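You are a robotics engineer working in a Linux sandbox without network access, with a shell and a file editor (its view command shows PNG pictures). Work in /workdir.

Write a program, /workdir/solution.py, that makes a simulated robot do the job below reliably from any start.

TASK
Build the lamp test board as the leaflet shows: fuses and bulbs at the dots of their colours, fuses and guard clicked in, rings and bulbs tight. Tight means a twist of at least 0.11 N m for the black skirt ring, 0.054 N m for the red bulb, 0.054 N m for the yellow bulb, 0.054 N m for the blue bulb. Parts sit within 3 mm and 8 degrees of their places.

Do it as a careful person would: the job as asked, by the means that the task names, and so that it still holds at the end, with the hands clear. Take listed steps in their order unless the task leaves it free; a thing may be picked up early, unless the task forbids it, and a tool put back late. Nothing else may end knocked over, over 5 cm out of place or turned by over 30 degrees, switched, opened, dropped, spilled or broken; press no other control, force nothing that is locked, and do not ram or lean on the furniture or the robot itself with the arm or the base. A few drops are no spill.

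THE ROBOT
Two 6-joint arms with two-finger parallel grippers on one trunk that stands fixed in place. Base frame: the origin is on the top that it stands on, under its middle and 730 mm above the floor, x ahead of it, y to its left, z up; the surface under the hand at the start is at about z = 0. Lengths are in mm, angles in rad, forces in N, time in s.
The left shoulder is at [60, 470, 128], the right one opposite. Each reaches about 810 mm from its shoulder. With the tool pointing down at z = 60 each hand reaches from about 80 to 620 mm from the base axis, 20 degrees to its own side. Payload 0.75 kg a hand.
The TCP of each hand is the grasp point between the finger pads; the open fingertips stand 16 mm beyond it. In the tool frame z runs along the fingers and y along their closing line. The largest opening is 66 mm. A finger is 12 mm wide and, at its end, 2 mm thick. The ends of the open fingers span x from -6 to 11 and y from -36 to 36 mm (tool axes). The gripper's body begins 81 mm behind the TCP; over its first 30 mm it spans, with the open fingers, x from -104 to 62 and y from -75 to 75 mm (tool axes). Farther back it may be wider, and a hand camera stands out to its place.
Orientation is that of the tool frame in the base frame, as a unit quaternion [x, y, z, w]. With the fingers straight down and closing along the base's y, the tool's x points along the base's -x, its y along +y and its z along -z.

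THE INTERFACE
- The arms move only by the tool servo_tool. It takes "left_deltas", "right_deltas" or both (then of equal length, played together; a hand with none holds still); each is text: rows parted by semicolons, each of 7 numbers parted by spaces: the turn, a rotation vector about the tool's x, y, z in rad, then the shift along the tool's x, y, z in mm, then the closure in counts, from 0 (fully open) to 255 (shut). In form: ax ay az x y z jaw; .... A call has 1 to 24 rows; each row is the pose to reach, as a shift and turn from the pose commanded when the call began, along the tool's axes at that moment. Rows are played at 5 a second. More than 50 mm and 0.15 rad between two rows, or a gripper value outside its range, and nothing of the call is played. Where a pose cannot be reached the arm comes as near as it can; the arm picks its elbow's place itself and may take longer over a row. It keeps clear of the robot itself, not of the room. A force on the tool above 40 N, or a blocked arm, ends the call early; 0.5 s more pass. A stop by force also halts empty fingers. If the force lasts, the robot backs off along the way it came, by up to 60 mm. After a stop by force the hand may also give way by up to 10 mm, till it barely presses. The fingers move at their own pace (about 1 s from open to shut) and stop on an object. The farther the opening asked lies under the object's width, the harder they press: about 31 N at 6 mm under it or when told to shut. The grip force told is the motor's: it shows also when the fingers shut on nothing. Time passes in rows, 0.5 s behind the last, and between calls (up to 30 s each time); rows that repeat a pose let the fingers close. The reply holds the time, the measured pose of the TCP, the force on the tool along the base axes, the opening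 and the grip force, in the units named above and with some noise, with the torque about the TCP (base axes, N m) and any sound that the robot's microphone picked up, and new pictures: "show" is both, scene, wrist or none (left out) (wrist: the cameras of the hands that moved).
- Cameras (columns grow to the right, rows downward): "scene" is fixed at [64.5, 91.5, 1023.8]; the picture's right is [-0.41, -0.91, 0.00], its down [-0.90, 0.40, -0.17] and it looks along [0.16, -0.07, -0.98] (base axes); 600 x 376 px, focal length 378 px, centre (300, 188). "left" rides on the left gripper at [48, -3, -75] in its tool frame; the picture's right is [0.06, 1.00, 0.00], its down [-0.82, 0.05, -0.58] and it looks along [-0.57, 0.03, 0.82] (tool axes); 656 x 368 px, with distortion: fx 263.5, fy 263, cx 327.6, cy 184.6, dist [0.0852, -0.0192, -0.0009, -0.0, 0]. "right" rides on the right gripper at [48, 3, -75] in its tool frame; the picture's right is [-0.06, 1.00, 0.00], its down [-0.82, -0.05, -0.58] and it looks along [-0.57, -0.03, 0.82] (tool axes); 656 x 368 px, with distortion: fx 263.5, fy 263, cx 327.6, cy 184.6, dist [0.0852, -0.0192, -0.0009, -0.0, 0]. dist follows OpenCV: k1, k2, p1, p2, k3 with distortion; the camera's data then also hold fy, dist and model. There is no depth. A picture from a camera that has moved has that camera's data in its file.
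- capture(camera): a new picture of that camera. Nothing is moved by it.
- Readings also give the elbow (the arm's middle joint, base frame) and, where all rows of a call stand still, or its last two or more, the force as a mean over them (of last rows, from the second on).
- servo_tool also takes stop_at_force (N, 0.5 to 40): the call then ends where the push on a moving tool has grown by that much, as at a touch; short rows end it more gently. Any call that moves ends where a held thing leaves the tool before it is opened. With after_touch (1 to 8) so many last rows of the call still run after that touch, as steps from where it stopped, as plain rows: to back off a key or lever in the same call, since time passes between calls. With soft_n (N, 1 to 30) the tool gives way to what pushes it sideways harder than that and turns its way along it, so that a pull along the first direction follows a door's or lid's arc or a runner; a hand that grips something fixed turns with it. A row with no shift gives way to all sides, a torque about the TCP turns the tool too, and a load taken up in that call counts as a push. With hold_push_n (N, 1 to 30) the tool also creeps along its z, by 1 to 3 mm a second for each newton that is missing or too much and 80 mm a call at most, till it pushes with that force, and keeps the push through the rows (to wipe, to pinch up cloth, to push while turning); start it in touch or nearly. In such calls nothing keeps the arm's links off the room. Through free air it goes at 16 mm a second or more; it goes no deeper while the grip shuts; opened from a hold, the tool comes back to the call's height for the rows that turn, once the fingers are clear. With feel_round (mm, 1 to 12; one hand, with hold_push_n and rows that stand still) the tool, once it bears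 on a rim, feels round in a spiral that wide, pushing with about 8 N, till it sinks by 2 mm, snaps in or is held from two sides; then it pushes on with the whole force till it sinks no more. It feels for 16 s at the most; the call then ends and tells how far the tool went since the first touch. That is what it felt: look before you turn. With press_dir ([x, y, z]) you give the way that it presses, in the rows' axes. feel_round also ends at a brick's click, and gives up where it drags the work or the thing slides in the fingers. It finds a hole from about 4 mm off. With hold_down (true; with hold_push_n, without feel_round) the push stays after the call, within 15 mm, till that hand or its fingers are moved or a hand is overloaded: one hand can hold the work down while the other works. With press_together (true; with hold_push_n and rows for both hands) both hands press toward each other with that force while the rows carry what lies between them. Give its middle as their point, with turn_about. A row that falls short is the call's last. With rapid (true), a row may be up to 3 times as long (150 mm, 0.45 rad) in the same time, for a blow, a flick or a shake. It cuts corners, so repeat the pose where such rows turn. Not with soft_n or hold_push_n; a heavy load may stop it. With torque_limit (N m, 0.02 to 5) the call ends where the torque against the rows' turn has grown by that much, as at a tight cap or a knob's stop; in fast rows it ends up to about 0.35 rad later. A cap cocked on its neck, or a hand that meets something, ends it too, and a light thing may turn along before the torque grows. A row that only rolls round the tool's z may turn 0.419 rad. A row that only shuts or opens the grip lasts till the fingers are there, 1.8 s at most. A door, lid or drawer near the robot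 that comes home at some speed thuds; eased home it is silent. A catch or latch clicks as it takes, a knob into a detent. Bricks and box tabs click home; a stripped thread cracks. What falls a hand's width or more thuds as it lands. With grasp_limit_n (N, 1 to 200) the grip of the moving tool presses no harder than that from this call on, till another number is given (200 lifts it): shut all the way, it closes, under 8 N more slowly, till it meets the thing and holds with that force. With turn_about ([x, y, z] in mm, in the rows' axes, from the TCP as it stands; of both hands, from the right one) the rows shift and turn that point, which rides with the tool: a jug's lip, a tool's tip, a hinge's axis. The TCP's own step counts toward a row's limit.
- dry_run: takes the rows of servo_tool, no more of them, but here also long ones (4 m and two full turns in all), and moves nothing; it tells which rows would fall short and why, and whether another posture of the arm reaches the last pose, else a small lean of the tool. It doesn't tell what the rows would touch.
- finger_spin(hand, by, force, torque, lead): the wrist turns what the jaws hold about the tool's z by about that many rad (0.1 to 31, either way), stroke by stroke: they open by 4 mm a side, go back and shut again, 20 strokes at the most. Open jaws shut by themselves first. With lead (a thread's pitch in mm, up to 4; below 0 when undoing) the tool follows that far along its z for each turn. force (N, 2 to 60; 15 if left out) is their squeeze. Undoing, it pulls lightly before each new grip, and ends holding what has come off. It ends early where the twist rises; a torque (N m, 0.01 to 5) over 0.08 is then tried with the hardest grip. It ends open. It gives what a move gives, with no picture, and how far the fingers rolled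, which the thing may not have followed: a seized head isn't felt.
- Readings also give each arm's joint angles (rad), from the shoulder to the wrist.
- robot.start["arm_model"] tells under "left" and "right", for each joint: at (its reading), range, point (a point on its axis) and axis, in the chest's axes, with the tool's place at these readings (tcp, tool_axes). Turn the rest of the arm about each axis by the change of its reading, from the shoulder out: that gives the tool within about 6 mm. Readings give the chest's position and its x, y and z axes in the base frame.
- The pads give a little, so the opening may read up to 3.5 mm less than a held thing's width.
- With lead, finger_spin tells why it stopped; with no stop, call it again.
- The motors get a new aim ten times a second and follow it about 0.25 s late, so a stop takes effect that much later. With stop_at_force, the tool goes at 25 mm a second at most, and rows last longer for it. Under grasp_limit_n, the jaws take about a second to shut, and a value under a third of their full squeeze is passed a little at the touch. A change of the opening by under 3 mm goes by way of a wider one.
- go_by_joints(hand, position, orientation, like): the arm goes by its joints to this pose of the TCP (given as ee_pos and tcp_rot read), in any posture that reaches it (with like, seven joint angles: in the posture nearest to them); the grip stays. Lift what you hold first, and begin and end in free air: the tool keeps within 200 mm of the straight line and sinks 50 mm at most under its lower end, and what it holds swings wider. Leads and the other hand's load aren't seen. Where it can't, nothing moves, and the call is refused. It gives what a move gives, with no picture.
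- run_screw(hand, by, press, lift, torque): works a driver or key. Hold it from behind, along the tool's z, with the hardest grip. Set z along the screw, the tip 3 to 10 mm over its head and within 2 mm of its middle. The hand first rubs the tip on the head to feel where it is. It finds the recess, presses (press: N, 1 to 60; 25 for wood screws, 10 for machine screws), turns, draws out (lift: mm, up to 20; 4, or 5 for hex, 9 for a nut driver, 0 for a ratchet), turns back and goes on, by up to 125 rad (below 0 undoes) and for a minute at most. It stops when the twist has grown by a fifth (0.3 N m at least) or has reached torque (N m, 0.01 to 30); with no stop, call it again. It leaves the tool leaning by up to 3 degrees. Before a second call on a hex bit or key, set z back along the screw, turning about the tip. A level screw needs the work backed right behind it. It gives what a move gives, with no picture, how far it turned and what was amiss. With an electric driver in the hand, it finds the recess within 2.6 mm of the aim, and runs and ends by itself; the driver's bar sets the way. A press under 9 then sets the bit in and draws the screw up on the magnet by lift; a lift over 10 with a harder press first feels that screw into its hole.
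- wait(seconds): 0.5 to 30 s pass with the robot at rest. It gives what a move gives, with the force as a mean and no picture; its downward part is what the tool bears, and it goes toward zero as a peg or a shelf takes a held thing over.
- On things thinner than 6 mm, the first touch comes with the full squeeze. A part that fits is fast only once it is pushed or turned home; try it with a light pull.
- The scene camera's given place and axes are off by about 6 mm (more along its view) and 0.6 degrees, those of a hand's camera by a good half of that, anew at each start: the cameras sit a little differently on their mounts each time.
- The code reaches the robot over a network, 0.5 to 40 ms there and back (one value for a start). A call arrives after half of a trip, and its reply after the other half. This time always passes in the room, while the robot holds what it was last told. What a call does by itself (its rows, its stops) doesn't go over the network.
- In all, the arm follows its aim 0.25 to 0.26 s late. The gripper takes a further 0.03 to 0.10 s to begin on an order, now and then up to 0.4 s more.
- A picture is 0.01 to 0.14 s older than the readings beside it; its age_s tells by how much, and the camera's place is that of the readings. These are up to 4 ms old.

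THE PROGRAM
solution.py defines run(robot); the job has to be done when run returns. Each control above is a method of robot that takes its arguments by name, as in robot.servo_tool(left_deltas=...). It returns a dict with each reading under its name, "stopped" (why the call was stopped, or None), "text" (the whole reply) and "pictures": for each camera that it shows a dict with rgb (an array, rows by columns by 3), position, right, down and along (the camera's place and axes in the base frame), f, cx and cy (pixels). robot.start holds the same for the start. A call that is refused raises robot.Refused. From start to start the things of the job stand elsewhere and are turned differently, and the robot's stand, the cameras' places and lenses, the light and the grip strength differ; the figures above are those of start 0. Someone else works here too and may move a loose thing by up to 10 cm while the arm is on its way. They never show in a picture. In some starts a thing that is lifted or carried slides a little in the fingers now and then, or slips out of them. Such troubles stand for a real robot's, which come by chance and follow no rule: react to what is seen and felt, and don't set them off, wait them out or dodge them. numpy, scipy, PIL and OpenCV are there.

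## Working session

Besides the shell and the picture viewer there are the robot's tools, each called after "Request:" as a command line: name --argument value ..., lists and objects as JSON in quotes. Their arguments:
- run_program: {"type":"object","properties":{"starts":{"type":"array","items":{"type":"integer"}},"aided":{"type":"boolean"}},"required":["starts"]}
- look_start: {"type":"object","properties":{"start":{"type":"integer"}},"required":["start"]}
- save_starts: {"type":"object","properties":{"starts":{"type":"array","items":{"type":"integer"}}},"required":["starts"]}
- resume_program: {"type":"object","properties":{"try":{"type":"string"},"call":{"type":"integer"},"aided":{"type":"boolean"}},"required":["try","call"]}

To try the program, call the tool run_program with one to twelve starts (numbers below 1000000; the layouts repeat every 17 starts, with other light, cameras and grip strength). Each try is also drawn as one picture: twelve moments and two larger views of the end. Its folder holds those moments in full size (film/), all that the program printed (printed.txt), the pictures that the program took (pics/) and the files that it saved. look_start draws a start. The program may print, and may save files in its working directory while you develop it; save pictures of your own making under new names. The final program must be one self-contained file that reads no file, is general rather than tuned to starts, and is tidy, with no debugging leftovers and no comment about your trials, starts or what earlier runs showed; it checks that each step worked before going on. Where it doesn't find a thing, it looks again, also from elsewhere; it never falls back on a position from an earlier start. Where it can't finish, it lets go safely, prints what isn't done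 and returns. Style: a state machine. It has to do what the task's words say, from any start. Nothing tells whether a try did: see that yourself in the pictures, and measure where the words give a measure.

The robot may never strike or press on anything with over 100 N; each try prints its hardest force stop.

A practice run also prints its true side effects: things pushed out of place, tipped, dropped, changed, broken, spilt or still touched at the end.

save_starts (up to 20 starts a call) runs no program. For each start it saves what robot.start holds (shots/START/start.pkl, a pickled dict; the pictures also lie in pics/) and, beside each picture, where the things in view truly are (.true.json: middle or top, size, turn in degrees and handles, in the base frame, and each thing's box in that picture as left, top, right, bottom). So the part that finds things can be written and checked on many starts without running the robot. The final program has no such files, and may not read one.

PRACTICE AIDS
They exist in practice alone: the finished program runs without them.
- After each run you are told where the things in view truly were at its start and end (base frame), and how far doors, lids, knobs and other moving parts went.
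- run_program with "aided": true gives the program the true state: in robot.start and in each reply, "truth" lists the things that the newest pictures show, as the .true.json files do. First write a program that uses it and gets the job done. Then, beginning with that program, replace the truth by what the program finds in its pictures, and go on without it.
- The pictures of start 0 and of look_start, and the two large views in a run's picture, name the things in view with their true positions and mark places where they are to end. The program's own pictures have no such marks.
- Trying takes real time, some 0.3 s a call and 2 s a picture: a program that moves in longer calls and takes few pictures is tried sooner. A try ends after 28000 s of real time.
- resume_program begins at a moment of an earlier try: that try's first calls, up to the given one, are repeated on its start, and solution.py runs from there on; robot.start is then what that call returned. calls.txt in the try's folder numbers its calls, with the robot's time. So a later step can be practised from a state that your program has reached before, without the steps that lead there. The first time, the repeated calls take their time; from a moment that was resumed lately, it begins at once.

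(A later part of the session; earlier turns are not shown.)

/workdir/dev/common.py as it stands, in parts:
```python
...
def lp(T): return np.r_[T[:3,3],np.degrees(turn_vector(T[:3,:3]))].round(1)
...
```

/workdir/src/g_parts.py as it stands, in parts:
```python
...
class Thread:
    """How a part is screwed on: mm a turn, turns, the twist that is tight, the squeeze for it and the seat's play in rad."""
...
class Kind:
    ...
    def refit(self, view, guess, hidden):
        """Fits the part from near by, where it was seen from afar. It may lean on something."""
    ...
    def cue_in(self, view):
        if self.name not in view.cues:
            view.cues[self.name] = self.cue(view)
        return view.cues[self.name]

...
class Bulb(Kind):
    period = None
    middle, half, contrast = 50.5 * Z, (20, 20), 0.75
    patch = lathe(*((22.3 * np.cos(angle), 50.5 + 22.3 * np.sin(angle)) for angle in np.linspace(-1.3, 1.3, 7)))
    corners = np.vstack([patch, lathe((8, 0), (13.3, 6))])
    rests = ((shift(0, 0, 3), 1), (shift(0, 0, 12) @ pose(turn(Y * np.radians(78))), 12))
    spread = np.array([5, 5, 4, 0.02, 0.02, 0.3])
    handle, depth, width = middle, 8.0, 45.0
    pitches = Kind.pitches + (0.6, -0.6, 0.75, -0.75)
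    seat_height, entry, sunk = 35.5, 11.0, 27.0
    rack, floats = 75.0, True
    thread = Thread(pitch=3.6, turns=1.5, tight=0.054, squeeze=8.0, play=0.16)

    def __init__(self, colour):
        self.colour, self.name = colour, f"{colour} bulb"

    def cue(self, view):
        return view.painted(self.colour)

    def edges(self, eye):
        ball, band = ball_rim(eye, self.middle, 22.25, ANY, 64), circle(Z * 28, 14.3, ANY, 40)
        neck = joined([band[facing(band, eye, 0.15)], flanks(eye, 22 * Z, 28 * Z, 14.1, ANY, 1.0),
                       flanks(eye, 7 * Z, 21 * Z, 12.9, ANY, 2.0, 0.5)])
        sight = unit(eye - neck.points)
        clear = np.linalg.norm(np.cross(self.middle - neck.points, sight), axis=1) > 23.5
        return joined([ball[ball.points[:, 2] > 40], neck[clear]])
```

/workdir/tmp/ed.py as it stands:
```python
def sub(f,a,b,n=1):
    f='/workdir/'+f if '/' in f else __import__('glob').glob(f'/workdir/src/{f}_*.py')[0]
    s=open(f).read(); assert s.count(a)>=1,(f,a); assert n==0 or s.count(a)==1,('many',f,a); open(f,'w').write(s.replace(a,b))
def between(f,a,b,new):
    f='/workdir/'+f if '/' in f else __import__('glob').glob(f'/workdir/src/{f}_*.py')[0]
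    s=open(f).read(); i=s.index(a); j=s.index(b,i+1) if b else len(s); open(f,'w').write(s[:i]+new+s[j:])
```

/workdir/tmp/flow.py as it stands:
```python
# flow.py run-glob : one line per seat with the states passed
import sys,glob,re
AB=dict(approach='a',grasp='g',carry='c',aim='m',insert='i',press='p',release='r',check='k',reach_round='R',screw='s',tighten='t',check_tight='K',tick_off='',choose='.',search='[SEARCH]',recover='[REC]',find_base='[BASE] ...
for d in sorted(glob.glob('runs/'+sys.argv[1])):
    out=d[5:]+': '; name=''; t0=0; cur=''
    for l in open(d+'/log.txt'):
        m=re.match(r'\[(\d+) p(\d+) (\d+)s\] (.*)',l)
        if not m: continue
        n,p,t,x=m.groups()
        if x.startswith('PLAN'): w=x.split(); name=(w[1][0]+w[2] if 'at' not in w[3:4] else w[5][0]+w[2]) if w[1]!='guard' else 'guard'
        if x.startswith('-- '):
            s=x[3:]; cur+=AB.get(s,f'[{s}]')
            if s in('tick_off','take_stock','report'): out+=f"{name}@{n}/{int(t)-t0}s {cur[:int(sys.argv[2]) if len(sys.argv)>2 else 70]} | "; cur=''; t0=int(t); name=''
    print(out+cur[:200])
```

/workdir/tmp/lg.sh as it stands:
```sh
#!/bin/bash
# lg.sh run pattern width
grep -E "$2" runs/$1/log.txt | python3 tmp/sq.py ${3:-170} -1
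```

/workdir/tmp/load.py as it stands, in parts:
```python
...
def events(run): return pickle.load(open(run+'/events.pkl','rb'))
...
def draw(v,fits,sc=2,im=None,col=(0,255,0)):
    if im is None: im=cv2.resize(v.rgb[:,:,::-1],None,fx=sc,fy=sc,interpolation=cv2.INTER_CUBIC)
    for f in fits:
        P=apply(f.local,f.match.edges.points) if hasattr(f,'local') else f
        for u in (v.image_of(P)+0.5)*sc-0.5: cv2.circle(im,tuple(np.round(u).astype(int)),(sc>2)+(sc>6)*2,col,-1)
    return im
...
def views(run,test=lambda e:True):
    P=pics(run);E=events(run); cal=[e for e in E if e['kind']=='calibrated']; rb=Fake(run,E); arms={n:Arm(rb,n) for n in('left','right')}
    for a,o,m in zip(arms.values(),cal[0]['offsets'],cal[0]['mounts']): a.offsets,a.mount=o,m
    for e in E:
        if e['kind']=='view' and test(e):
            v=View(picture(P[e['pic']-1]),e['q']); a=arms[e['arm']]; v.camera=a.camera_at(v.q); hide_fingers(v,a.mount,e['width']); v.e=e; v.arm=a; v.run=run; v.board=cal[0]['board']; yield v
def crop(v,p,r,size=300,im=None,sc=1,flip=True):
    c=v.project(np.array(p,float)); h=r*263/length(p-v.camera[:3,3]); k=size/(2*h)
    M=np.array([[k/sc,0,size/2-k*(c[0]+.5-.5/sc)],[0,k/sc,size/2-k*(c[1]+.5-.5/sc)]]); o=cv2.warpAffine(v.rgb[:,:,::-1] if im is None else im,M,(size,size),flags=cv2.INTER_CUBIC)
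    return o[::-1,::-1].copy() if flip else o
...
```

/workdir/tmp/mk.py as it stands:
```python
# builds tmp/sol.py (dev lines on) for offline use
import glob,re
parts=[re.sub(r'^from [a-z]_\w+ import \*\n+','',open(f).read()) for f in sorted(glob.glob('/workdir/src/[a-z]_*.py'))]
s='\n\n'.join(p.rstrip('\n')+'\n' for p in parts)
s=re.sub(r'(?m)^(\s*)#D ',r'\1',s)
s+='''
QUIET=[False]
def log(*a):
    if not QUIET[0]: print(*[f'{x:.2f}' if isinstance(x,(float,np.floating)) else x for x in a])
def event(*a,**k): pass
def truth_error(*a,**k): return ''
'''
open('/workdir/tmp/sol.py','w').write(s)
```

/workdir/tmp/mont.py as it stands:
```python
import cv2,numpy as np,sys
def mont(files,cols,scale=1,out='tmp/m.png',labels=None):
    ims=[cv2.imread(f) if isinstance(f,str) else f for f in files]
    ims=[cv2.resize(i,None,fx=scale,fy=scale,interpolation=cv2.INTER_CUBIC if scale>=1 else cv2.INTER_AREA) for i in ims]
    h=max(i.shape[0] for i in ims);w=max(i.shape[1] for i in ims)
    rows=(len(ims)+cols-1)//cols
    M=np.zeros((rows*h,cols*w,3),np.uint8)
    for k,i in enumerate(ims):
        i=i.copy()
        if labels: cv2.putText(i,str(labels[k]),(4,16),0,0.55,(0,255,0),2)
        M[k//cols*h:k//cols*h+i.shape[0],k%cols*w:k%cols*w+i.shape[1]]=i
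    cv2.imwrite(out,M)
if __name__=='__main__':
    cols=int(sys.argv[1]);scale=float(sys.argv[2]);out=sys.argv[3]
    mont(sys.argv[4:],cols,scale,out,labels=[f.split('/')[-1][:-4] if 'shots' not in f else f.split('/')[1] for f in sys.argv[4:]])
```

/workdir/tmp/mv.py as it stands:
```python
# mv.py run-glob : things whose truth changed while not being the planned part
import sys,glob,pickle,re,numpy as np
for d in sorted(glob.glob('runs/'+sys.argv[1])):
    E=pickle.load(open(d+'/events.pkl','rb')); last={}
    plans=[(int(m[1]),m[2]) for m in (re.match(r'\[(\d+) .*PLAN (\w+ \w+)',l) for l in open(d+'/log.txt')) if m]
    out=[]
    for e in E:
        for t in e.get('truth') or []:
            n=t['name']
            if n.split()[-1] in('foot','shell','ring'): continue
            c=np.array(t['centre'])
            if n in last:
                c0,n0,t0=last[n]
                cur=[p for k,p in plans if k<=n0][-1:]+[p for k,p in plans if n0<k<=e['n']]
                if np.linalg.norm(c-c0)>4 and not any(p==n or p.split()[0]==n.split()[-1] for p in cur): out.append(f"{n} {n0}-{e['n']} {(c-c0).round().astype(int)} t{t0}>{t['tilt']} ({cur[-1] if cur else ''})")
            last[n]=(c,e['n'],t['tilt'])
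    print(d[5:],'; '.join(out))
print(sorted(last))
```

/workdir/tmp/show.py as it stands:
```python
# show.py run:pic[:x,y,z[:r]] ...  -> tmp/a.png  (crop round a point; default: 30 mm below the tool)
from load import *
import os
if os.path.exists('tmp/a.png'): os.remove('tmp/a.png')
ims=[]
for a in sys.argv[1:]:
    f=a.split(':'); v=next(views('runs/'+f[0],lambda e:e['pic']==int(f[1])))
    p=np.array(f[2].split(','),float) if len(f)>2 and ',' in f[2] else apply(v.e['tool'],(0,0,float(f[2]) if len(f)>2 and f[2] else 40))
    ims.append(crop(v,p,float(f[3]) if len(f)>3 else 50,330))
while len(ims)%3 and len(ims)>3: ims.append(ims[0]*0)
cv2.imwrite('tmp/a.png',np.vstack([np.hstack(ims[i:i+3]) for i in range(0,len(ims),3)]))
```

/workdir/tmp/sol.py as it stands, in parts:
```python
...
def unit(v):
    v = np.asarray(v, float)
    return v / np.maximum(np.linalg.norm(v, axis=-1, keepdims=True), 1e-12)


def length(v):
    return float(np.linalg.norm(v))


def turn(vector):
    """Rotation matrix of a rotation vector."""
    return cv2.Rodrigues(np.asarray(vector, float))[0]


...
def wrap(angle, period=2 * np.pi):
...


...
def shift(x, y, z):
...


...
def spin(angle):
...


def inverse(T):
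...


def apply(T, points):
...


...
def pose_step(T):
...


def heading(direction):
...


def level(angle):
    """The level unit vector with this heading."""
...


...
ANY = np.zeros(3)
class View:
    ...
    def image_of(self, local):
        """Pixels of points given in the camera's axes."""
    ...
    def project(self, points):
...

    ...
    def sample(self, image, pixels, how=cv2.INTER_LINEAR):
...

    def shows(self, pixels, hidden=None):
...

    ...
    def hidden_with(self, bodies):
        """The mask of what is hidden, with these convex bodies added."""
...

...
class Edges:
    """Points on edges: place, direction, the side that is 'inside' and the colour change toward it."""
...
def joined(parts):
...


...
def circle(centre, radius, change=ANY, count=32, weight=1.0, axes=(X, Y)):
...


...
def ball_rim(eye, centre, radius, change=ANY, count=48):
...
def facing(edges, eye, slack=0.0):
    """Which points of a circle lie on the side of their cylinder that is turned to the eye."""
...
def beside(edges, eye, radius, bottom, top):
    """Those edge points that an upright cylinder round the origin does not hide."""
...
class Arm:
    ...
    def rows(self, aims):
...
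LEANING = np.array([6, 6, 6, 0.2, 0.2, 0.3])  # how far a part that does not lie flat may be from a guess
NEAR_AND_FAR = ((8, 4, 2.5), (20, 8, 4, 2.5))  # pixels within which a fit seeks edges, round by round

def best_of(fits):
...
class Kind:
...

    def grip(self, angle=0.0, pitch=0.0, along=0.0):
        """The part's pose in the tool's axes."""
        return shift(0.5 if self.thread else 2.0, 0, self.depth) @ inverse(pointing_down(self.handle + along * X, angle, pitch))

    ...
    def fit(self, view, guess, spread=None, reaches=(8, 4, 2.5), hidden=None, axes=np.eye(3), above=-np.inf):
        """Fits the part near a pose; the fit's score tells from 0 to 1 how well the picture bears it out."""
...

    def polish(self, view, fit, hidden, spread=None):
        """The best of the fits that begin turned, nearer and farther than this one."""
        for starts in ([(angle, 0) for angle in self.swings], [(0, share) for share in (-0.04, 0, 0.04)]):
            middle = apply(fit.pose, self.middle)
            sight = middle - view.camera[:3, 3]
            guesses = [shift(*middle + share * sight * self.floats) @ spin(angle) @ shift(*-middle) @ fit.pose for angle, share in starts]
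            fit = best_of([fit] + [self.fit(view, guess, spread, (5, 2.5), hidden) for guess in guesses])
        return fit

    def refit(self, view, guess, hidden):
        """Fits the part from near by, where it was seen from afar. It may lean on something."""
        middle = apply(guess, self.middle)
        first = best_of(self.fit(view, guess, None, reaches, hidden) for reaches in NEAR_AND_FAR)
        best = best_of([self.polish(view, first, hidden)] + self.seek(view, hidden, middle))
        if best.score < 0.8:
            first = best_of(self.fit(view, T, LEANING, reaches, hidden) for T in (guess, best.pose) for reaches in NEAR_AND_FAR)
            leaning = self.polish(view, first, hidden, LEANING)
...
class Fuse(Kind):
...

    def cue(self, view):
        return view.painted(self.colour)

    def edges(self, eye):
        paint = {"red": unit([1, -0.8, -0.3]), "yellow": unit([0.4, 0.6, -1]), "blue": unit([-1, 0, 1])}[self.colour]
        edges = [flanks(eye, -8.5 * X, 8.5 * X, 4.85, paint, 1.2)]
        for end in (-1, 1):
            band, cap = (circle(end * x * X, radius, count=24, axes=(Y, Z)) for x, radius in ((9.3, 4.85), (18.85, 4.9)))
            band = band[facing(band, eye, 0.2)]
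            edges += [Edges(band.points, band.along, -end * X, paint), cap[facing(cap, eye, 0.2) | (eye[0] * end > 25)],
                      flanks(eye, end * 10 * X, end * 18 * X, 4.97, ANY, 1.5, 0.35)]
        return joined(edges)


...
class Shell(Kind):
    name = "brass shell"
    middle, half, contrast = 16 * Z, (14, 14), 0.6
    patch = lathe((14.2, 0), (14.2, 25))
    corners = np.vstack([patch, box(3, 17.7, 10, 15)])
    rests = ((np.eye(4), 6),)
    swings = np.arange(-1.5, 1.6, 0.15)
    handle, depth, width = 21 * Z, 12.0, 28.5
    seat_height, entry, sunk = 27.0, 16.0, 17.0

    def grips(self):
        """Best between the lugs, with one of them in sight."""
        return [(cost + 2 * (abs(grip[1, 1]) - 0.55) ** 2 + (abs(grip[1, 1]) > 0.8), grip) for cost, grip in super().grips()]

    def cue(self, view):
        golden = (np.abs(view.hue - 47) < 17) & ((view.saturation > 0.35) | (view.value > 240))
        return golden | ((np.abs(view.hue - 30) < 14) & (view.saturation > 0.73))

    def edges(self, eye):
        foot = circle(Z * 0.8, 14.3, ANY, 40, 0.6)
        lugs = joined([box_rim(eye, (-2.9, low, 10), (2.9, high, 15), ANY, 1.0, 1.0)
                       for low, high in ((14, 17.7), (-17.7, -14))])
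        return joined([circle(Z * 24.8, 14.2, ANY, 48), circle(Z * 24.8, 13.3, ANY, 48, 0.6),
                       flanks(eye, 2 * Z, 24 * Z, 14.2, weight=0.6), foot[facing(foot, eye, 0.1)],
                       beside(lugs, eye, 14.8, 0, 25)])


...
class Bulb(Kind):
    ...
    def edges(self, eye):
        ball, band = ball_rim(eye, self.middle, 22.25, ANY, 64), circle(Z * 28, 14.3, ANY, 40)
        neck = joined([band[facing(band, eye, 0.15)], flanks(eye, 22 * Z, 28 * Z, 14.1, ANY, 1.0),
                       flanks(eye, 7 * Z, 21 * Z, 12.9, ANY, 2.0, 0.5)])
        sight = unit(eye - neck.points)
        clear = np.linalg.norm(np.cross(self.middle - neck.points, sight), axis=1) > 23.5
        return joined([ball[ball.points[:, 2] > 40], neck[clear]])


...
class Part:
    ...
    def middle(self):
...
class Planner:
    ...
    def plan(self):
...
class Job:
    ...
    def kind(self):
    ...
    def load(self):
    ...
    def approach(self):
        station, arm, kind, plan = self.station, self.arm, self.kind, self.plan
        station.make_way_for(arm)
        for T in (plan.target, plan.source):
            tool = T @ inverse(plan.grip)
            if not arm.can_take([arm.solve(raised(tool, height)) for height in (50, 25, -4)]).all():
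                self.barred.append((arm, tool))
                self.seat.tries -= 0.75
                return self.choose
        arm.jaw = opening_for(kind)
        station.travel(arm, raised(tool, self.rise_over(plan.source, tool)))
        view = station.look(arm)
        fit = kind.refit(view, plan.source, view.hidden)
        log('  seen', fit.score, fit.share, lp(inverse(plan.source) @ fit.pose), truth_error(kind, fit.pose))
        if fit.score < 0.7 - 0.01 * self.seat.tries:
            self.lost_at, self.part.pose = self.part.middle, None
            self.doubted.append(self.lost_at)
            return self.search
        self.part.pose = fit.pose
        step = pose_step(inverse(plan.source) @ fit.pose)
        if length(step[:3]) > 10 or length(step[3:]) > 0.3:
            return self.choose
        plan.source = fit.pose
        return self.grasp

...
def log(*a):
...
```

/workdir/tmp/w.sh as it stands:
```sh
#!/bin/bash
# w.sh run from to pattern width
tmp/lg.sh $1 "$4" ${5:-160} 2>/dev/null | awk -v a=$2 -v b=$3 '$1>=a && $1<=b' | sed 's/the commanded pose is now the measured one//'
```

```bash
cd /workdir; cat > tmp/pk.py <<'EOF'
# pk.py run-glob kindword tag : picture numbers at log lines with that tag while that kind is planned
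import sys,glob,re
def pk(g,word,tag):
    out=[]
    for d in sorted(glob.glob('runs/'+g)):
        cur=''
        for l in open(d+'/log.txt'):
            m=re.match(r'\[(\d+) p(\d+) \d+s\] +(\S+) (.*)',l)
            if not m: continue
            if m[3]=='PLAN': cur=' '.join(m[4].split()[:2])
            if m[3]==tag and word in cur: out.append((d[5:],int(m[2]),cur))
    return out
if __name__=='__main__': print(' '.join(f'{r}:{p}' for r,p,_ in pk(*sys.argv[1:])))
EOF
python3 tmp/pk.py '019_start[34][269]' bulb held; python3 tmp/show.py $(python3 tmp/pk.py '019_start[34][269]' bulb held | tr ' ' '\n' | sed -n '1p;3p;4p;5p;9p;10p' | sed 's/$/:30:50/')
```

```text
019_start36:89 019_start36:90 019_start36:95 019_start36:100 019_start36:102 019_start36:103 019_start39:109 019_start39:110 019_start39:116 019_start39:117 019_start39:122 019_start39:124 019_start39:125 019_start42:93 019_start42:94 019_start42:99 019_start42:104 019_start42:106
```

View /workdir/tmp/a.png

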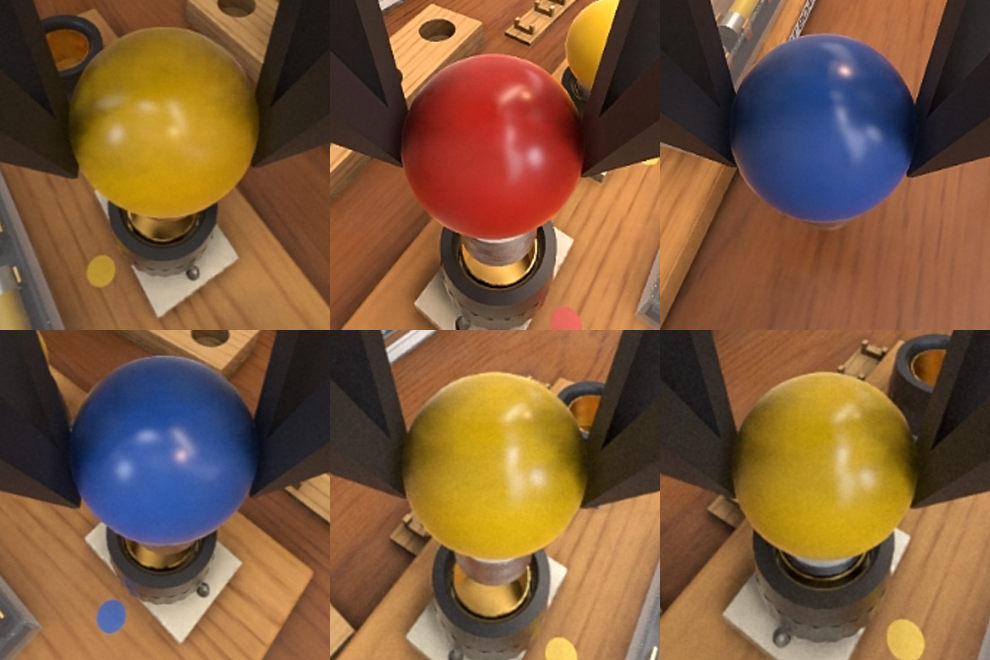

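```bash
cd /workdir
cat > tmp/sh.py <<'EOF'
from load import *
from pk import pk
import itertools as it
k=Shell(); rows=[]; data=[]
for tag in ('seen','held','RESULT'):
  for run,g in it.groupby(pk('01[89]*','shell',tag),key=lambda x:x[0]):
    P=[p for _,p,_ in g]; P=set(P if len(P)<7 else P[::len(P)//6])
    for v in views('runs/'+run,lambda e:e['pic'] in P):
        T=[t for t in v.e['truth'] if 'shell' in t['name']]
        if not T: continue
        t=min(T,key=lambda t:length(t['centre']-v.e['tool'][:3,3]))
        if length(t['centre']-v.e['tool'][:3,3])>130: continue
        R=np.eye(4)
        g0=shift(*t['centre'])@shift(0,0,-12.5)@spin(np.radians(t['yaw']))
        f=best_of(k.fit(v,shift(dx,dy,0)@g0,np.array([5,5,3,.01,.01,.03]),(20,8,4,2.5)) for dx in(-4,0,4) for dy in(-4,0,4))
        if f.score<.6: continue
        a=np.radians(np.arange(0,360,3)); pts=np.stack([np.c_[r*np.cos(a),r*np.sin(a),15+0*a] for r in(15.5,16.2,16.9)],0)
        e=Edges(pts.reshape(-1,3),X,X,ANY,np.arange(360)); vis=np.zeros(360,bool); vis[beside(e,inverse(f.local)[:3,3],14.8,0,25).weight.astype(int)]=True
        px=v.image_of(apply(f.local,pts)); vis=vis.reshape(3,120)&v.shows(px); c=v.sample(v.rgb,px)
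        rows.append(np.vstack([(c*vis[...,None])[:,:,::-1],np.zeros((1,120,3),np.uint8)])); data.append((tag,run,v.e['pic'],f.pose,c,vis))
pickle.dump(data,open('tmp/sh.pkl','wb')); print(len(data),[d[0][0] for d in data].count('s'),[d[0][0] for d in data].count('h'))
cv2.imwrite('tmp/a.png',cv2.resize(np.vstack(rows).astype(np.uint8),None,fx=6,fy=2.5,interpolation=0))
EOF
rm -f tmp/a.png; python3 tmp/sh.py
```

```text
77 39 18
```

View /workdir/tmp/a.png

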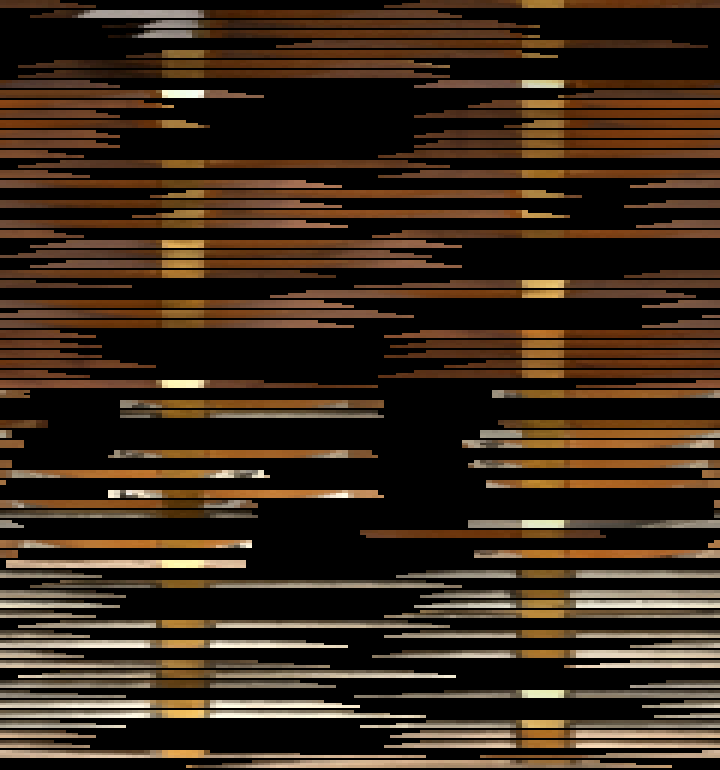

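```bash
cd /workdir; cat > tmp/x.py <<'EOF'
import pickle,numpy as np
D=pickle.load(open('tmp/sh.pkl','rb'))
a=np.radians(np.arange(0,360,3)); off=np.abs((a[None]-np.pi/2-a[:60,None]+np.pi/2)%np.pi-np.pi/2)
for name,f in dict(y=lambda c:(c[...,1]-(c[...,0]+c[...,2])/2)/(c[...,0]+20), t=lambda c:np.sqrt(c+8)@[-.5,1,-.4], t2=lambda c:np.sqrt(c+8)@[-.4,1,-.45],t3=lambda c:np.sqrt(c+8)@[-.3,1,-.5]).items():
    bad=[];marg=[]
    for tag,run,pic,T,c,vis in D:
        y=f(c.astype(float))
        def mean(m): n=(m[:,None]*vis).sum((1,2)); return (m[:,None]*vis*y).sum((1,2))/np.maximum(n,1),n
        i,n=mean(off<.15); o,m=mean(abs(off-.35)<.12); s=(i-o)*np.sqrt(np.minimum(np.minimum(n,m),20))
        b=s.argmax(); e=(b*3+90)%180-90
        if abs(e)>6: bad.append((tag,run[-2:],pic,e))
        elif tag=='seen': marg.append(s[7:54].max()/s.max())
    print(name,bad,np.round(sorted(marg)[-4:],2))
EOF
python3 tmp/x.py
```

```text
y [('seen', '34', 60, np.int64(-39))] [0.16 0.17 0.2  0.25]
t [('seen', '34', 60, np.int64(-39)), ('held', '39', 77, np.int64(78)), ('RESULT', '34', 58, np.int64(-36))] [0.13 0.13 0.16 0.31]
t2 [('seen', '34', 60, np.int64(-39))] [0.17 0.18 0.2  0.35]
t3 [('seen', '34', 60, np.int64(-39))] [0.24 0.24 0.25 0.38]
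```

```bash
cd /workdir/tmp; cat > e1.py <<'EOF'
from ed import *
sub('g','''    swings = np.arange(-1.5, 1.6, 0.15)
''','')
sub('g','''    def cue(self, view):
        golden =''','''    def polish(self, view, fit, hidden, spread=None):
        """Turns the fit so that the lugs lie where the picture is more golden than beside them."""
        band = joined([circle(15 * Z, radius, count=120) for radius in (15.5, 16.2, 16.9)])
        points = beside(band, inverse(fit.local)[:3, 3], 14.8, 0, 25).points
        pixels = view.image_of(apply(fit.local, points))
        colours = view.sample(view.rgb, pixels).astype(float)
        gold = colours @ (-0.5, 1, -0.5) / (colours[:, 0] + 20)
        angles = np.radians(np.arange(-90, 90, 3))
        apart = np.abs(wrap(np.arctan2(-points[:, 0], points[:, 1]) - angles[:, None], np.pi))
        on, off = (mask & view.shows(pixels, hidden) for mask in (apart < 0.15, np.abs(apart - 0.35) < 0.12))
        rise = on @ gold / np.maximum(on.sum(1), 1) - off @ gold / np.maximum(off.sum(1), 1)
        angle = angles[np.argmax(rise * np.sqrt(np.minimum(on.sum(1), off.sum(1)).clip(0, 20)))]
        return self.fit(view, fit.pose @ spin(angle), spread, (4, 2.5), hidden)

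    def cue(self, view):
        golden =''')
sub('g','''    def grip(self, angle=0.0''','''    def turned_like(self, T, other):
        """The pose that looks like T and is turned most like the other."""
        angle = heading(T[:3, :3].T @ other[:3, 0])
        return T @ spin(angle - wrap(angle, self.period) if self.period else angle)

    def grip(self, angle=0.0''')
sub('j','''        self.part.pose = fit.pose
        step = pose_step(inverse(plan.source) @ fit.pose)
        if length(step[:3]) > 10 or length(step[3:]) > 0.3:
            return self.choose
        plan.source = fit.pose
''','''        self.part.pose = kind.turned_like(fit.pose, plan.source)
        step = pose_step(inverse(plan.source) @ self.part.pose)
        if length(step[:3]) > 10 or length(step[3:]) > 0.3:
            return self.choose
        plan.source = self.part.pose
''')
EOF
python3 e1.py; cd ..; cat > tmp/bu.py <<'EOF'
# collects bulb sightings with truth -> tmp/bu.pkl
from load import *
data=[]; rng=np.random.default_rng(0)
for run in sorted(glob.glob('runs/019*')+glob.glob('runs/018_start4[16]')):
    E=events(run); want={}
    for e in E:
        if e['kind']!='view': continue
        for t in e['truth']:
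            d=e['camera'][:3,3]-t['centre']
            if 'bulb' in t['name'] and length(d)<300 and e['width']>50 or 'bulb' in t['name'] and 150<length(d)<300:
                if t['tilt']>8 and (e['n']<940 or '40' in run) or rng.random()<.08: want.setdefault(e['pic'],[]).append(t)
    for v in views(run,lambda e:e['pic'] in want):
        for t in want[v.e['pic']]:
            if v.shows(v.project(np.array(t['centre'],float))):
                data.append((run,v.e['pic'],t,np.degrees(np.arccos(unit(v.camera[:3,3]-t['centre'])[2])),crop(v,np.array(t['centre'],float),48,125)))
pickle.dump(data,open('tmp/bu.pkl','wb')); print(len(data),data[0][2])
A=[d for d in data if d[2]['tilt']>8 and '40' not in d[0]]; B=[d for d in data if d[2]['tilt']<=8 and d[3]>35]
print([(d[0][-2:],d[1],d[2]['tilt'],round(d[3])) for d in A],[round(d[3]) for d in B])
ims=[d[4] for d in A[:16]+B][:32]; ims+=[ims[0]*0]*(-len(ims)%8)
cv2.imwrite('tmp/a.png',np.vstack([np.hstack(ims[i:i+8]) for i in range(0,len(ims),8)]))
EOF
rm tmp/a.png; python3 tmp/bu.py
```

```text
107 {'name': 'red bulb', 'centre': [467.0, 141.0, 41.0], 'size': [45.0, 45.0, 73.0], 'yaw': -98.0, 'tilt': 0, 'foot_top_z': [4.0, 77.0]}
[('34', 74, 19, 61), ('34', 75, 19, 68), ('34', 76, 19, 63), ('34', 81, 19, 62), ('34', 82, 19, 61), ('34', 97, 19, 51), ('34', 98, 19, 47), ('34', 99, 19, 45), ('34', 101, 19, 50), ('34', 103, 19, 64), ('34', 107, 19, 19), ('34', 108, 19, 22), ('34', 110, 77, 16), ('34', 112, 77, 24), ('34', 115, 91, 24), ('34', 116, 91, 10), ('34', 117, 91, 25), ('34', 118, 91, 12), ('34', 119, 91, 27), ('34', 122, 83, 23), ('34', 123, 83, 9), ('34', 124, 83, 24), ('34', 125, 83, 27), ('34', 131, 82, 24), ('34', 162, 84, 23), ('34', 166, 84, 26), ('34', 173, 83, 26), ('34', 179, 83, 27)] [53, 43, 68, 61, 66, 56, 57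, 56, 64, 57, 49, 54, 56, 36, 38, 50, 62, 37, 49, 62, 58, 63, 53, 49, 43, 53, 58, 43, 52, 51, 47, 43, 49, 49, 52, 35]
```

View /workdir/tmp/a.png

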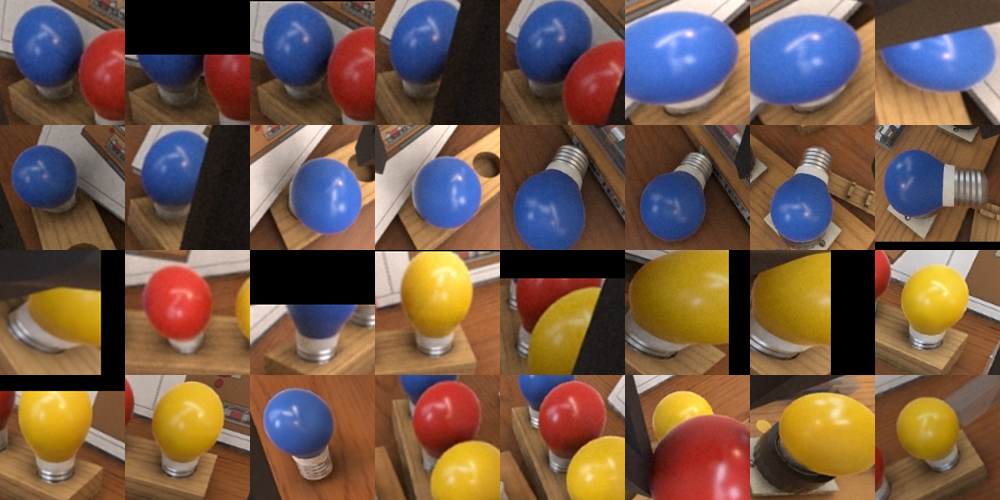

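```bash
cd /workdir/tmp; cat > e1.py <<'EOF'
from ed import *
open('/workdir/src/g_parts.py','a').write('''
    def votes(self, view, middle, hidden):
        """For each of the stances, how well a picture shows the glass's cone, the collar and the thread there."""
        pale = (view.saturation < 0.36) & (view.value > 60) & ~self.cue_in(view)
        eye, votes = view.camera[:3, 3], 0.0
        for radius, height, cue, gain, loss in ((17.3, 35, self.cue_in(view), 1, 2), (15.3, 31, self.cue_in(view), 1, 2),
                                                (13.7, 26, pale, 1, 1), (13.5, 22.5, pale, 1, 1),
                                                (12.5, 16, pale, 0.5, 0.1), (12.5, 9, pale, 0.5, 0.1)):
            ring = circle(height * Z - self.middle, radius, count=36)
            points, inward = (np.einsum("sij,pj->spi", self.stances, vectors) for vectors in (ring.points, ring.inward))
            sight, pixels = unit(eye - middle - points), view.project(middle + points)
            clear = (np.linalg.norm(np.cross(points, sight), axis=2) > 23) | ((points * sight).sum(2) > 0)
            area = np.clip(0.25 - (sight * inward).sum(2), 0, 1) * clear * view.shows(pixels, hidden)
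            votes = votes + (area * (view.sample(cue.astype(np.float32), pixels) * (gain + loss) - loss)).sum(1)
        return votes
''')
sub('g','''    thread = Thread(pitch=3.6''','''    stances = np.array([turn(level(2.4 * k) * np.arccos(1 - k / 1500)) for k in range(1900)])  # from upright to lying
    thread = Thread(pitch=3.6''')
EOF
python3 e1.py; cd ..; cat > tmp/bu2.py <<'EOF'
from load import *
import itertools as it,time
D=pickle.load(open('tmp/bu.pkl','rb')); out=[]
for run,g in it.groupby(D,key=lambda d:d[0]):
    g=list(g); P={d[1] for d in g}
    if '40' in run: continue
    for v in views(run,lambda e:e['pic'] in P):
        for _,p,t,ang,_ in g:
            if p!=v.e['pic']: continue
            k=Bulb(t['name'].split()[0]); c=np.array(t['centre'],float); eye=v.camera[:3,3]
            if c[2]>60 and t['tilt']<8 or ang>60: continue
            hid=v.hidden_with([k.corners+u['centre']-36.5*Z for u in v.e['truth'] if 'bulb' in u['name'] and u is not t and u['name']!=t['name'] and length(u['centre']-eye)<length(c-eye)])
            f=k.refit(v,shift(*c-36.5*Z-(t['tilt']>60)*10*Z),hid)
            if f.score<.55 or f.share<.5: continue
            t0=time.time(); m=apply(f.pose,k.middle); V=k.votes(v,m,hid); b=V.argmax(); z=k.stances[b][:,2]
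            far=k.stances[:,:,2]@z<np.cos(.2)
            out.append((t['tilt'],round(ang),f"{t['name'][0]} t{t['tilt']} v{ang:.0f}: {np.degrees(np.arccos(z[2])):.0f}@{np.degrees(heading(z)):.0f} {V.max():.0f}/{V[0]:.0f}/{V[far].max():.0f}"))
print(time.time()-t0); print(' | '.join(o[2] for o in sorted(out)))
EOF
python3 tmp/bu2.py; for k in fuse foot shell ring bulb; do echo -n "$k: "; for f in runs/019*/log.txt; do awk -v k=$k '/PLAN/{c=($6==k)&&/True/} c&&/ sunk /{gsub(/[][]/," "); printf "%.1f ",$7}' $f; done; echo; done
```

```text
0.14610576629638672
r t0 v18: 0@0 0/0/0 | r t0 v20: 3@-175 0/-0/0 | y t0 v36: 0@0 0/0/0 | r t0 v43: 75@-159 20/-14/15 | b t0 v49: 53@93 27/-13/26 | y t0 v49: 74@-69 5/-41/2 | r t0 v54: 74@88 13/-8/12 | r t0 v56: 102@148 15/-10/13 | y t0 v56: 12@-147 35/27/27 | y t0 v56: 29@12 13/-12/13 | y t0 v57: 32@27 14/-2/13 | y t0 v57: 91@93 24/-23/23 | b t19 v19: 105@-169 49/0/45 | b t19 v22: 105@-149 38/0/29 | b t19 v45: 105@126 47/-52/36 | b t19 v47: 105@-96 45/-49/32 | b t19 v50: 103@156 52/-57/41 | b t19 v51: 104@-92 26/-54/26 | b t77 v24: 62@-137 38/0/13 | b t82 v24: 58@-176 22/0/16 | b t83 v23: 70@-160 45/0/36 | b t83 v26: 56@-159 21/-0/20 | b t84 v23: 68@-156 44/0/33 | b t91 v10: 96@-149 50/0/37 | b t91 v12: 87@-148 39/0/39 | b t91 v24: 71@-145 47/0/38 | b t91 v25: 53@-24 29/0/25 | b t91 v27: 58@-156 21/-0/21
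fuse: 3.6 4.8 3.4 4.3 4.7 -0.1 -0.3 0.0 4.0 3.6 4.2 4.5 3.8 3.2 5.0 3.8 4.0 3.5 0.0 3.4 3.6 
foot: 0.6 0.2 -0.1 -0.9 -0.3 -0.9 -0.5 -0.3 -0.3 0.0 0.0 -0.8 9.6 -0.1 0.2 -0.3 -1.0 0.1 -0.7 
shell: -2.2 -0.2 -1.7 -1.4 -0.8 -0.8 -0.6 -0.5 -1.3 -0.7 -0.3 -1.1 -1.0 0.6 -2.4 -0.9 -1.3 
ring: -0.0 -0.5 -0.2 -0.2 -0.9 -0.5 -0.4 -0.4 -0.3 -0.8 -0.5 -0.8 -1.1 -1.1 3.1 3.3 2.5 
bulb: 0.1 0.4 -2.9 -6.1 -4.5 -4.1 -4.7 -3.9 -4.0 -3.2 -4.5 -4.5 -4.3 -4.6 -4.7 -0.1 0.2 0.2 -1.1 0.1 0.2 -0.6 0.0 0.6 -2.1 1.5 -0.8 -0.7 -1.0 2.1 -0.2 -1.0 -0.9 -2.1 -0.0 -1.1 
```

```bash
cd /workdir; cat > tmp/bu3.py <<'EOF'
from load import *
import itertools as it,time
D=pickle.load(open('tmp/bu.pkl','rb')); out=[]; keep=[]
for run,g in it.groupby(D,key=lambda d:d[0]):
    g=list(g); P={d[1] for d in g}
    if '40' in run: continue
    for v in views(run,lambda e:e['pic'] in P):
        for _,p,t,ang,_ in g:
            if p!=v.e['pic']: continue
            k=Bulb(t['name'].split()[0]); c=np.array(t['centre'],float); eye=v.camera[:3,3]
            if c[2]>60 or t['tilt']>8 or not 40<ang<60: continue
            hid=v.hidden_with([k.corners+u['centre']-36.5*Z for u in v.e['truth'] if 'bulb' in u['name'] and u is not t and u['name']!=t['name'] and length(u['centre']-eye)<length(c-eye)])
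            f=k.refit(v,shift(*c-36.5*Z),hid)
            if f.score<.55 or f.share<.5: continue
            P=np.vstack([(lambda e:e[facing(e,inverse(f.local)[:3,3])].points)(circle(z*Z,r,count=20)) for r,z in((14.3,28),(13.3,20))]+[ball_rim(inverse(f.local)[:3,3],k.middle,22.25,ANY,24).points])
            im=draw(v,[apply(f.local,P)],4); m=np.dstack([k.cue(v),(v.saturation<.36)&(v.value>60),0*v.value]).astype(np.uint8)*255
            out.append(np.vstack([crop(v,c,45,230,im,4),crop(v,c,45,230,m)])); print(lp(f.pose)-np.r_[c-36.5*Z,0,0,0],f.score)
            if len(out)==4: cv2.imwrite('tmp/a.png',np.hstack(out)); sys.exit()
            P={d[1] for d in g}
EOF
rm tmp/a.png; python3 tmp/bu3.py
```

```text
Traceback (most recent call last):
  File "/workdir/tmp/bu3.py", line 17, in <module>
    out.append(np.vstack([crop(v,c,45,230,im,4),crop(v,c,45,230,m)])); print(lp(f.pose)-np.r_[c-36.5*Z,0,0,0],f.score)
                                                                             ^^
NameError: name 'lp' is not defined. Did you mean: 'np'?
```

View /workdir/tmp/a.png

```text
The path /workdir/tmp/a.png does not exist. Please provide a valid path.
```

```bash
cd /workdir; echo 'def lp(T): return np.r_[T[:3,3],np.degrees(turn_vector(T[:3,:3]))].round(1)' >> tmp/load.py; python3 tmp/bu3.py
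```

```text
[ 4.5  4.8 -8.1 -0.1 -1.9 13.5] 0.8478260869565217
[ 4.4  1.4 -6.1 -2.   0.2 10.9] 0.8518049538667712
[  5.6   1.1  -6.7  -1.1  -0.1 -13.8] 0.8157894736842105
[-1.5  3.4 -3.2 -0.2 -0.5 -4.8] 0.8625
```

View /workdir/tmp/a.png

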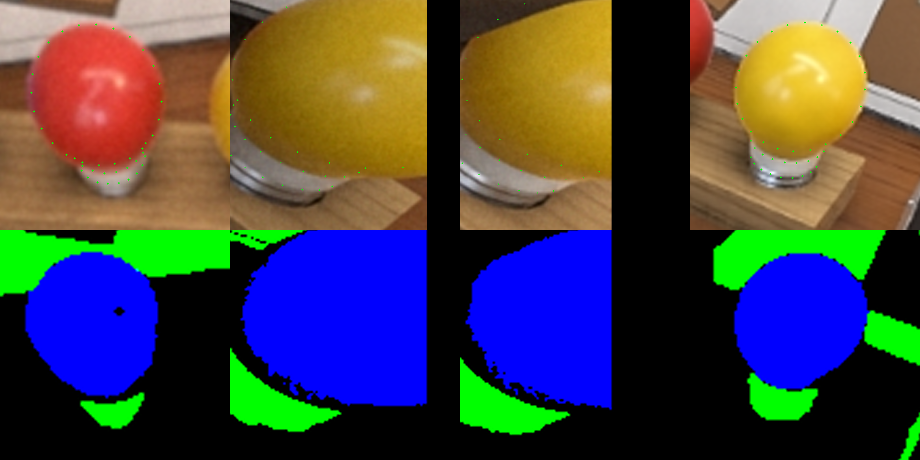

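```bash
cd /workdir/tmp; cat > e1.py <<'EOF'
from ed import *
between('g','''    def votes(self''',None,'''    def votes(self, view, middle, hidden):
        """For each stance, how well a picture shows the glass's cone, and a neck that is paler than what is beside it."""
        paint = self.cue_in(view).astype(np.float32)
        pale = np.clip(2.2 - 4 * view.saturation, 0, 1) * (view.value > 55) * (1 - paint)
        eye, axes = view.camera[:3, 3] - middle, self.stances[:, None, :, 2]
        aside = unit(np.cross(axes, eye))
        front = np.cross(aside, axes)

        def mean(cue, profile, angles):
            outward = np.cos(angles)[:, None] * front + np.sin(angles)[:, None] * aside
            points = np.hstack([radius * outward + (height - self.middle[2]) * axes for radius, height in profile])
            sight, pixels = unit(eye - points), view.project(middle + points)
            clear = (np.linalg.norm(np.cross(points, sight), axis=2) > 23.5) | ((points * sight).sum(2) > 0)
            clear &= view.shows(pixels, hidden)
            return (clear * view.sample(cue, pixels)).sum(1) / np.maximum(clear.sum(1), 1), clear.mean(1)

        arc = np.linspace(-1.4, 1.4, 13)
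        painted, shown = mean(paint, ((17.3, 35), (15.8, 32), (14.3, 29)), arc)
        votes = shown * (painted - 0.7) * 2
        for heights, weight, least in (((25.5, 23.5, 21.5), 1.0, 0.25), ((18, 14, 10), 0.4, 0.1)):
            paleness, shown = mean(pale, [(13, height) for height in heights], arc)
            around = [mean(pale, list(itertools.product((16.5, 19), heights)), [angle])[0] for angle in (-1.57, 1.57)]
            votes += weight * shown * (paleness - 0.5 * (np.max(around, 0) + np.mean(around, 0)) - least)
        return votes
''')
sub('tmp/bu2.py','V=k.votes(v,m,hid);','V=100*k.votes(v,m,hid);')
EOF
python3 e1.py; cd ..; python3 tmp/bu2.py
```

```text
0.08074617385864258
r t0 v18: 105@-31 2/-0/1 | r t0 v20: 105@-31 5/-1/1 | y t0 v36: 105@-51 4/-0/0 | r t0 v43: 8@173 40/21/40 | b t0 v49: 75@96 71/-2/68 | y t0 v49: 80@-68 19/-28/15 | r t0 v54: 89@69 37/-11/31 | r t0 v56: 67@-78 43/-7/34 | y t0 v56: 14@-160 75/25/38 | y t0 v56: 99@-53 49/-16/34 | y t0 v57: 104@66 58/-17/56 | y t0 v57: 97@-56 29/-0/28 | b t19 v19: 47@172 59/-0/28 | b t19 v22: 57@164 44/-0/37 | b t19 v45: 92@48 37/-73/34 | b t19 v47: 86@-6 51/-106/47 | b t19 v50: 84@76 59/-135/45 | b t19 v51: 91@-57 59/-125/51 | b t77 v24: 62@-137 90/-0/42 | b t82 v24: 59@180 44/-0/41 | b t83 v23: 70@-160 90/-0/82 | b t83 v26: 58@87 59/-0/54 | b t84 v23: 68@-156 97/-0/75 | b t91 v10: 103@-152 108/-0/66 | b t91 v12: 65@-146 70/-0/64 | b t91 v24: 75@-147 85/-0/74 | b t91 v25: 60@-23 82/-0/70 | b t91 v27: 59@95 51/-0/46
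```

```bash
cd /workdir; cat >> tmp/bu2.py <<'EOF'
ims=[o[3] for o in sorted(out,key=lambda o:o[:3])][3::2][:12]; ims+=[ims[0]*0]*(-len(ims)%6)
cv2.imwrite('tmp/a.png',np.vstack([np.hstack(ims[i:i+6]) for i in range(0,len(ims),6)]))
EOF
cd tmp; python3 - <<'EOF'
from ed import *
sub('tmp/bu2.py','''{V[far].max():.0f}"))''','''{V[far].max():.0f}",crop(v,m,60,170,show(v,k,m,k.stances[b]),4)))''')
sub('tmp/bu2.py','sorted(out))','sorted(out,key=lambda o:o[:3]))')
sub('tmp/bu2.py','D=pickle','''def show(v,k,m,R):
    im=draw(v,[],4)
    for P,c in((ball_rim(v.camera[:3,3],m,22.25).points,(0,255,0)),(circle(-23*Z,14).points@R.T+m,(255,0,255)),(circle(-45*Z,13).points@R.T+m,(255,255,0))):
        cv2.polylines(im,[((v.project(P)+.5)*4).astype(np.int32)],True,c,2)
    return im
D=pickle''')
EOF
cd ..; rm tmp/a.png; python3 tmp/bu2.py >/dev/null
```

```text
(no output)
```

View /workdir/tmp/a.png

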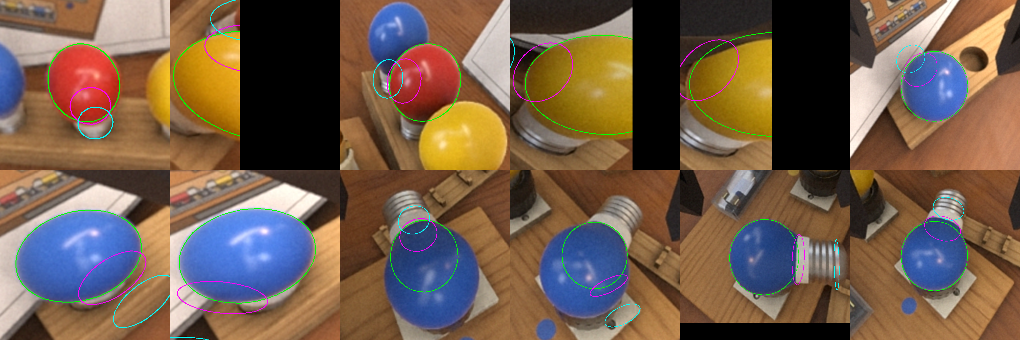

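```bash
cd /workdir/tmp; cat > e1.py <<'EOF'
from ed import *
sub('g','''            sight, pixels = unit(eye - points), view.project(middle + points)
            clear = (np.linalg.norm(np.cross(points, sight), axis=2) > 23.5) | ((points * sight).sum(2) > 0)
            clear &= view.shows(pixels, hidden)
''','''            pixels = view.project(middle + points)
            clear = (np.linalg.norm(np.cross(points, unit(eye - points)), axis=2) > 23.5) & view.shows(pixels, hidden)
''')
sub('g','''        paint = {"red": unit([1, -0.8, -0.3]), "yellow": unit([0.4, 0.6, -1]), "blue": unit([-1, 0, 1])}[self.colour]
''','''        paint = PAINTS[self.colour]
''')
sub('g','''NEAR_AND_FAR =''','''PAINTS = {"red": unit([1, -0.8, -0.3]), "yellow": unit([0.4, 0.6, -1]), "blue": unit([-1, 0, 1])}
NEAR_AND_FAR =''')
sub('g','''ball, band = ball_rim(eye, self.middle, 22.25, ANY, 64)''','''ball, band = ball_rim(eye, self.middle, 22.25, PAINTS[self.colour], 64)''')
EOF
python3 e1.py; cd ..; python3 tmp/bu2.py; python3 - <<'EOF'
import cv2
im=cv2.imread('runs/018_start41/pics/000_scene.png'); cv2.imwrite('tmp/b.png',cv2.resize(im[10:330,90:520],None,fx=2.2,fy=2.2,interpolation=cv2.INTER_CUBIC))
EOF
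```

```text
0.07521367073059082
r t0 v18: 0@0 -0/-0/-0 | r t0 v20: 34@-135 1/-1/0 | y t0 v36: 43@109 0/-0/-0 | r t0 v43: 75@161 37/19/37 | b t0 v49: 17@-99 50/18/40 | y t0 v49: 80@-68 19/-10/15 | r t0 v54: 66@-74 23/-3/19 | r t0 v56: 67@-78 45/1/18 | y t0 v56: 7@-155 78/54/39 | y t0 v56: 81@-158 24/10/18 | y t0 v57: 66@-1 14/-2/12 | y t0 v57: 68@152 55/7/46 | b t19 v19: 47@172 63/-0/31 | b t19 v22: 57@164 45/-0/36 | b t19 v45: 60@167 34/-52/31 | b t19 v47: 65@-146 45/-103/36 | b t19 v50: 63@-149 45/-123/42 | b t19 v51: 74@141 42/-115/37 | b t77 v24: 62@-137 96/-0/45 | b t83 v9: 91@-162 66/-0/59 | b t84 v23: 68@-156 93/-0/49
```

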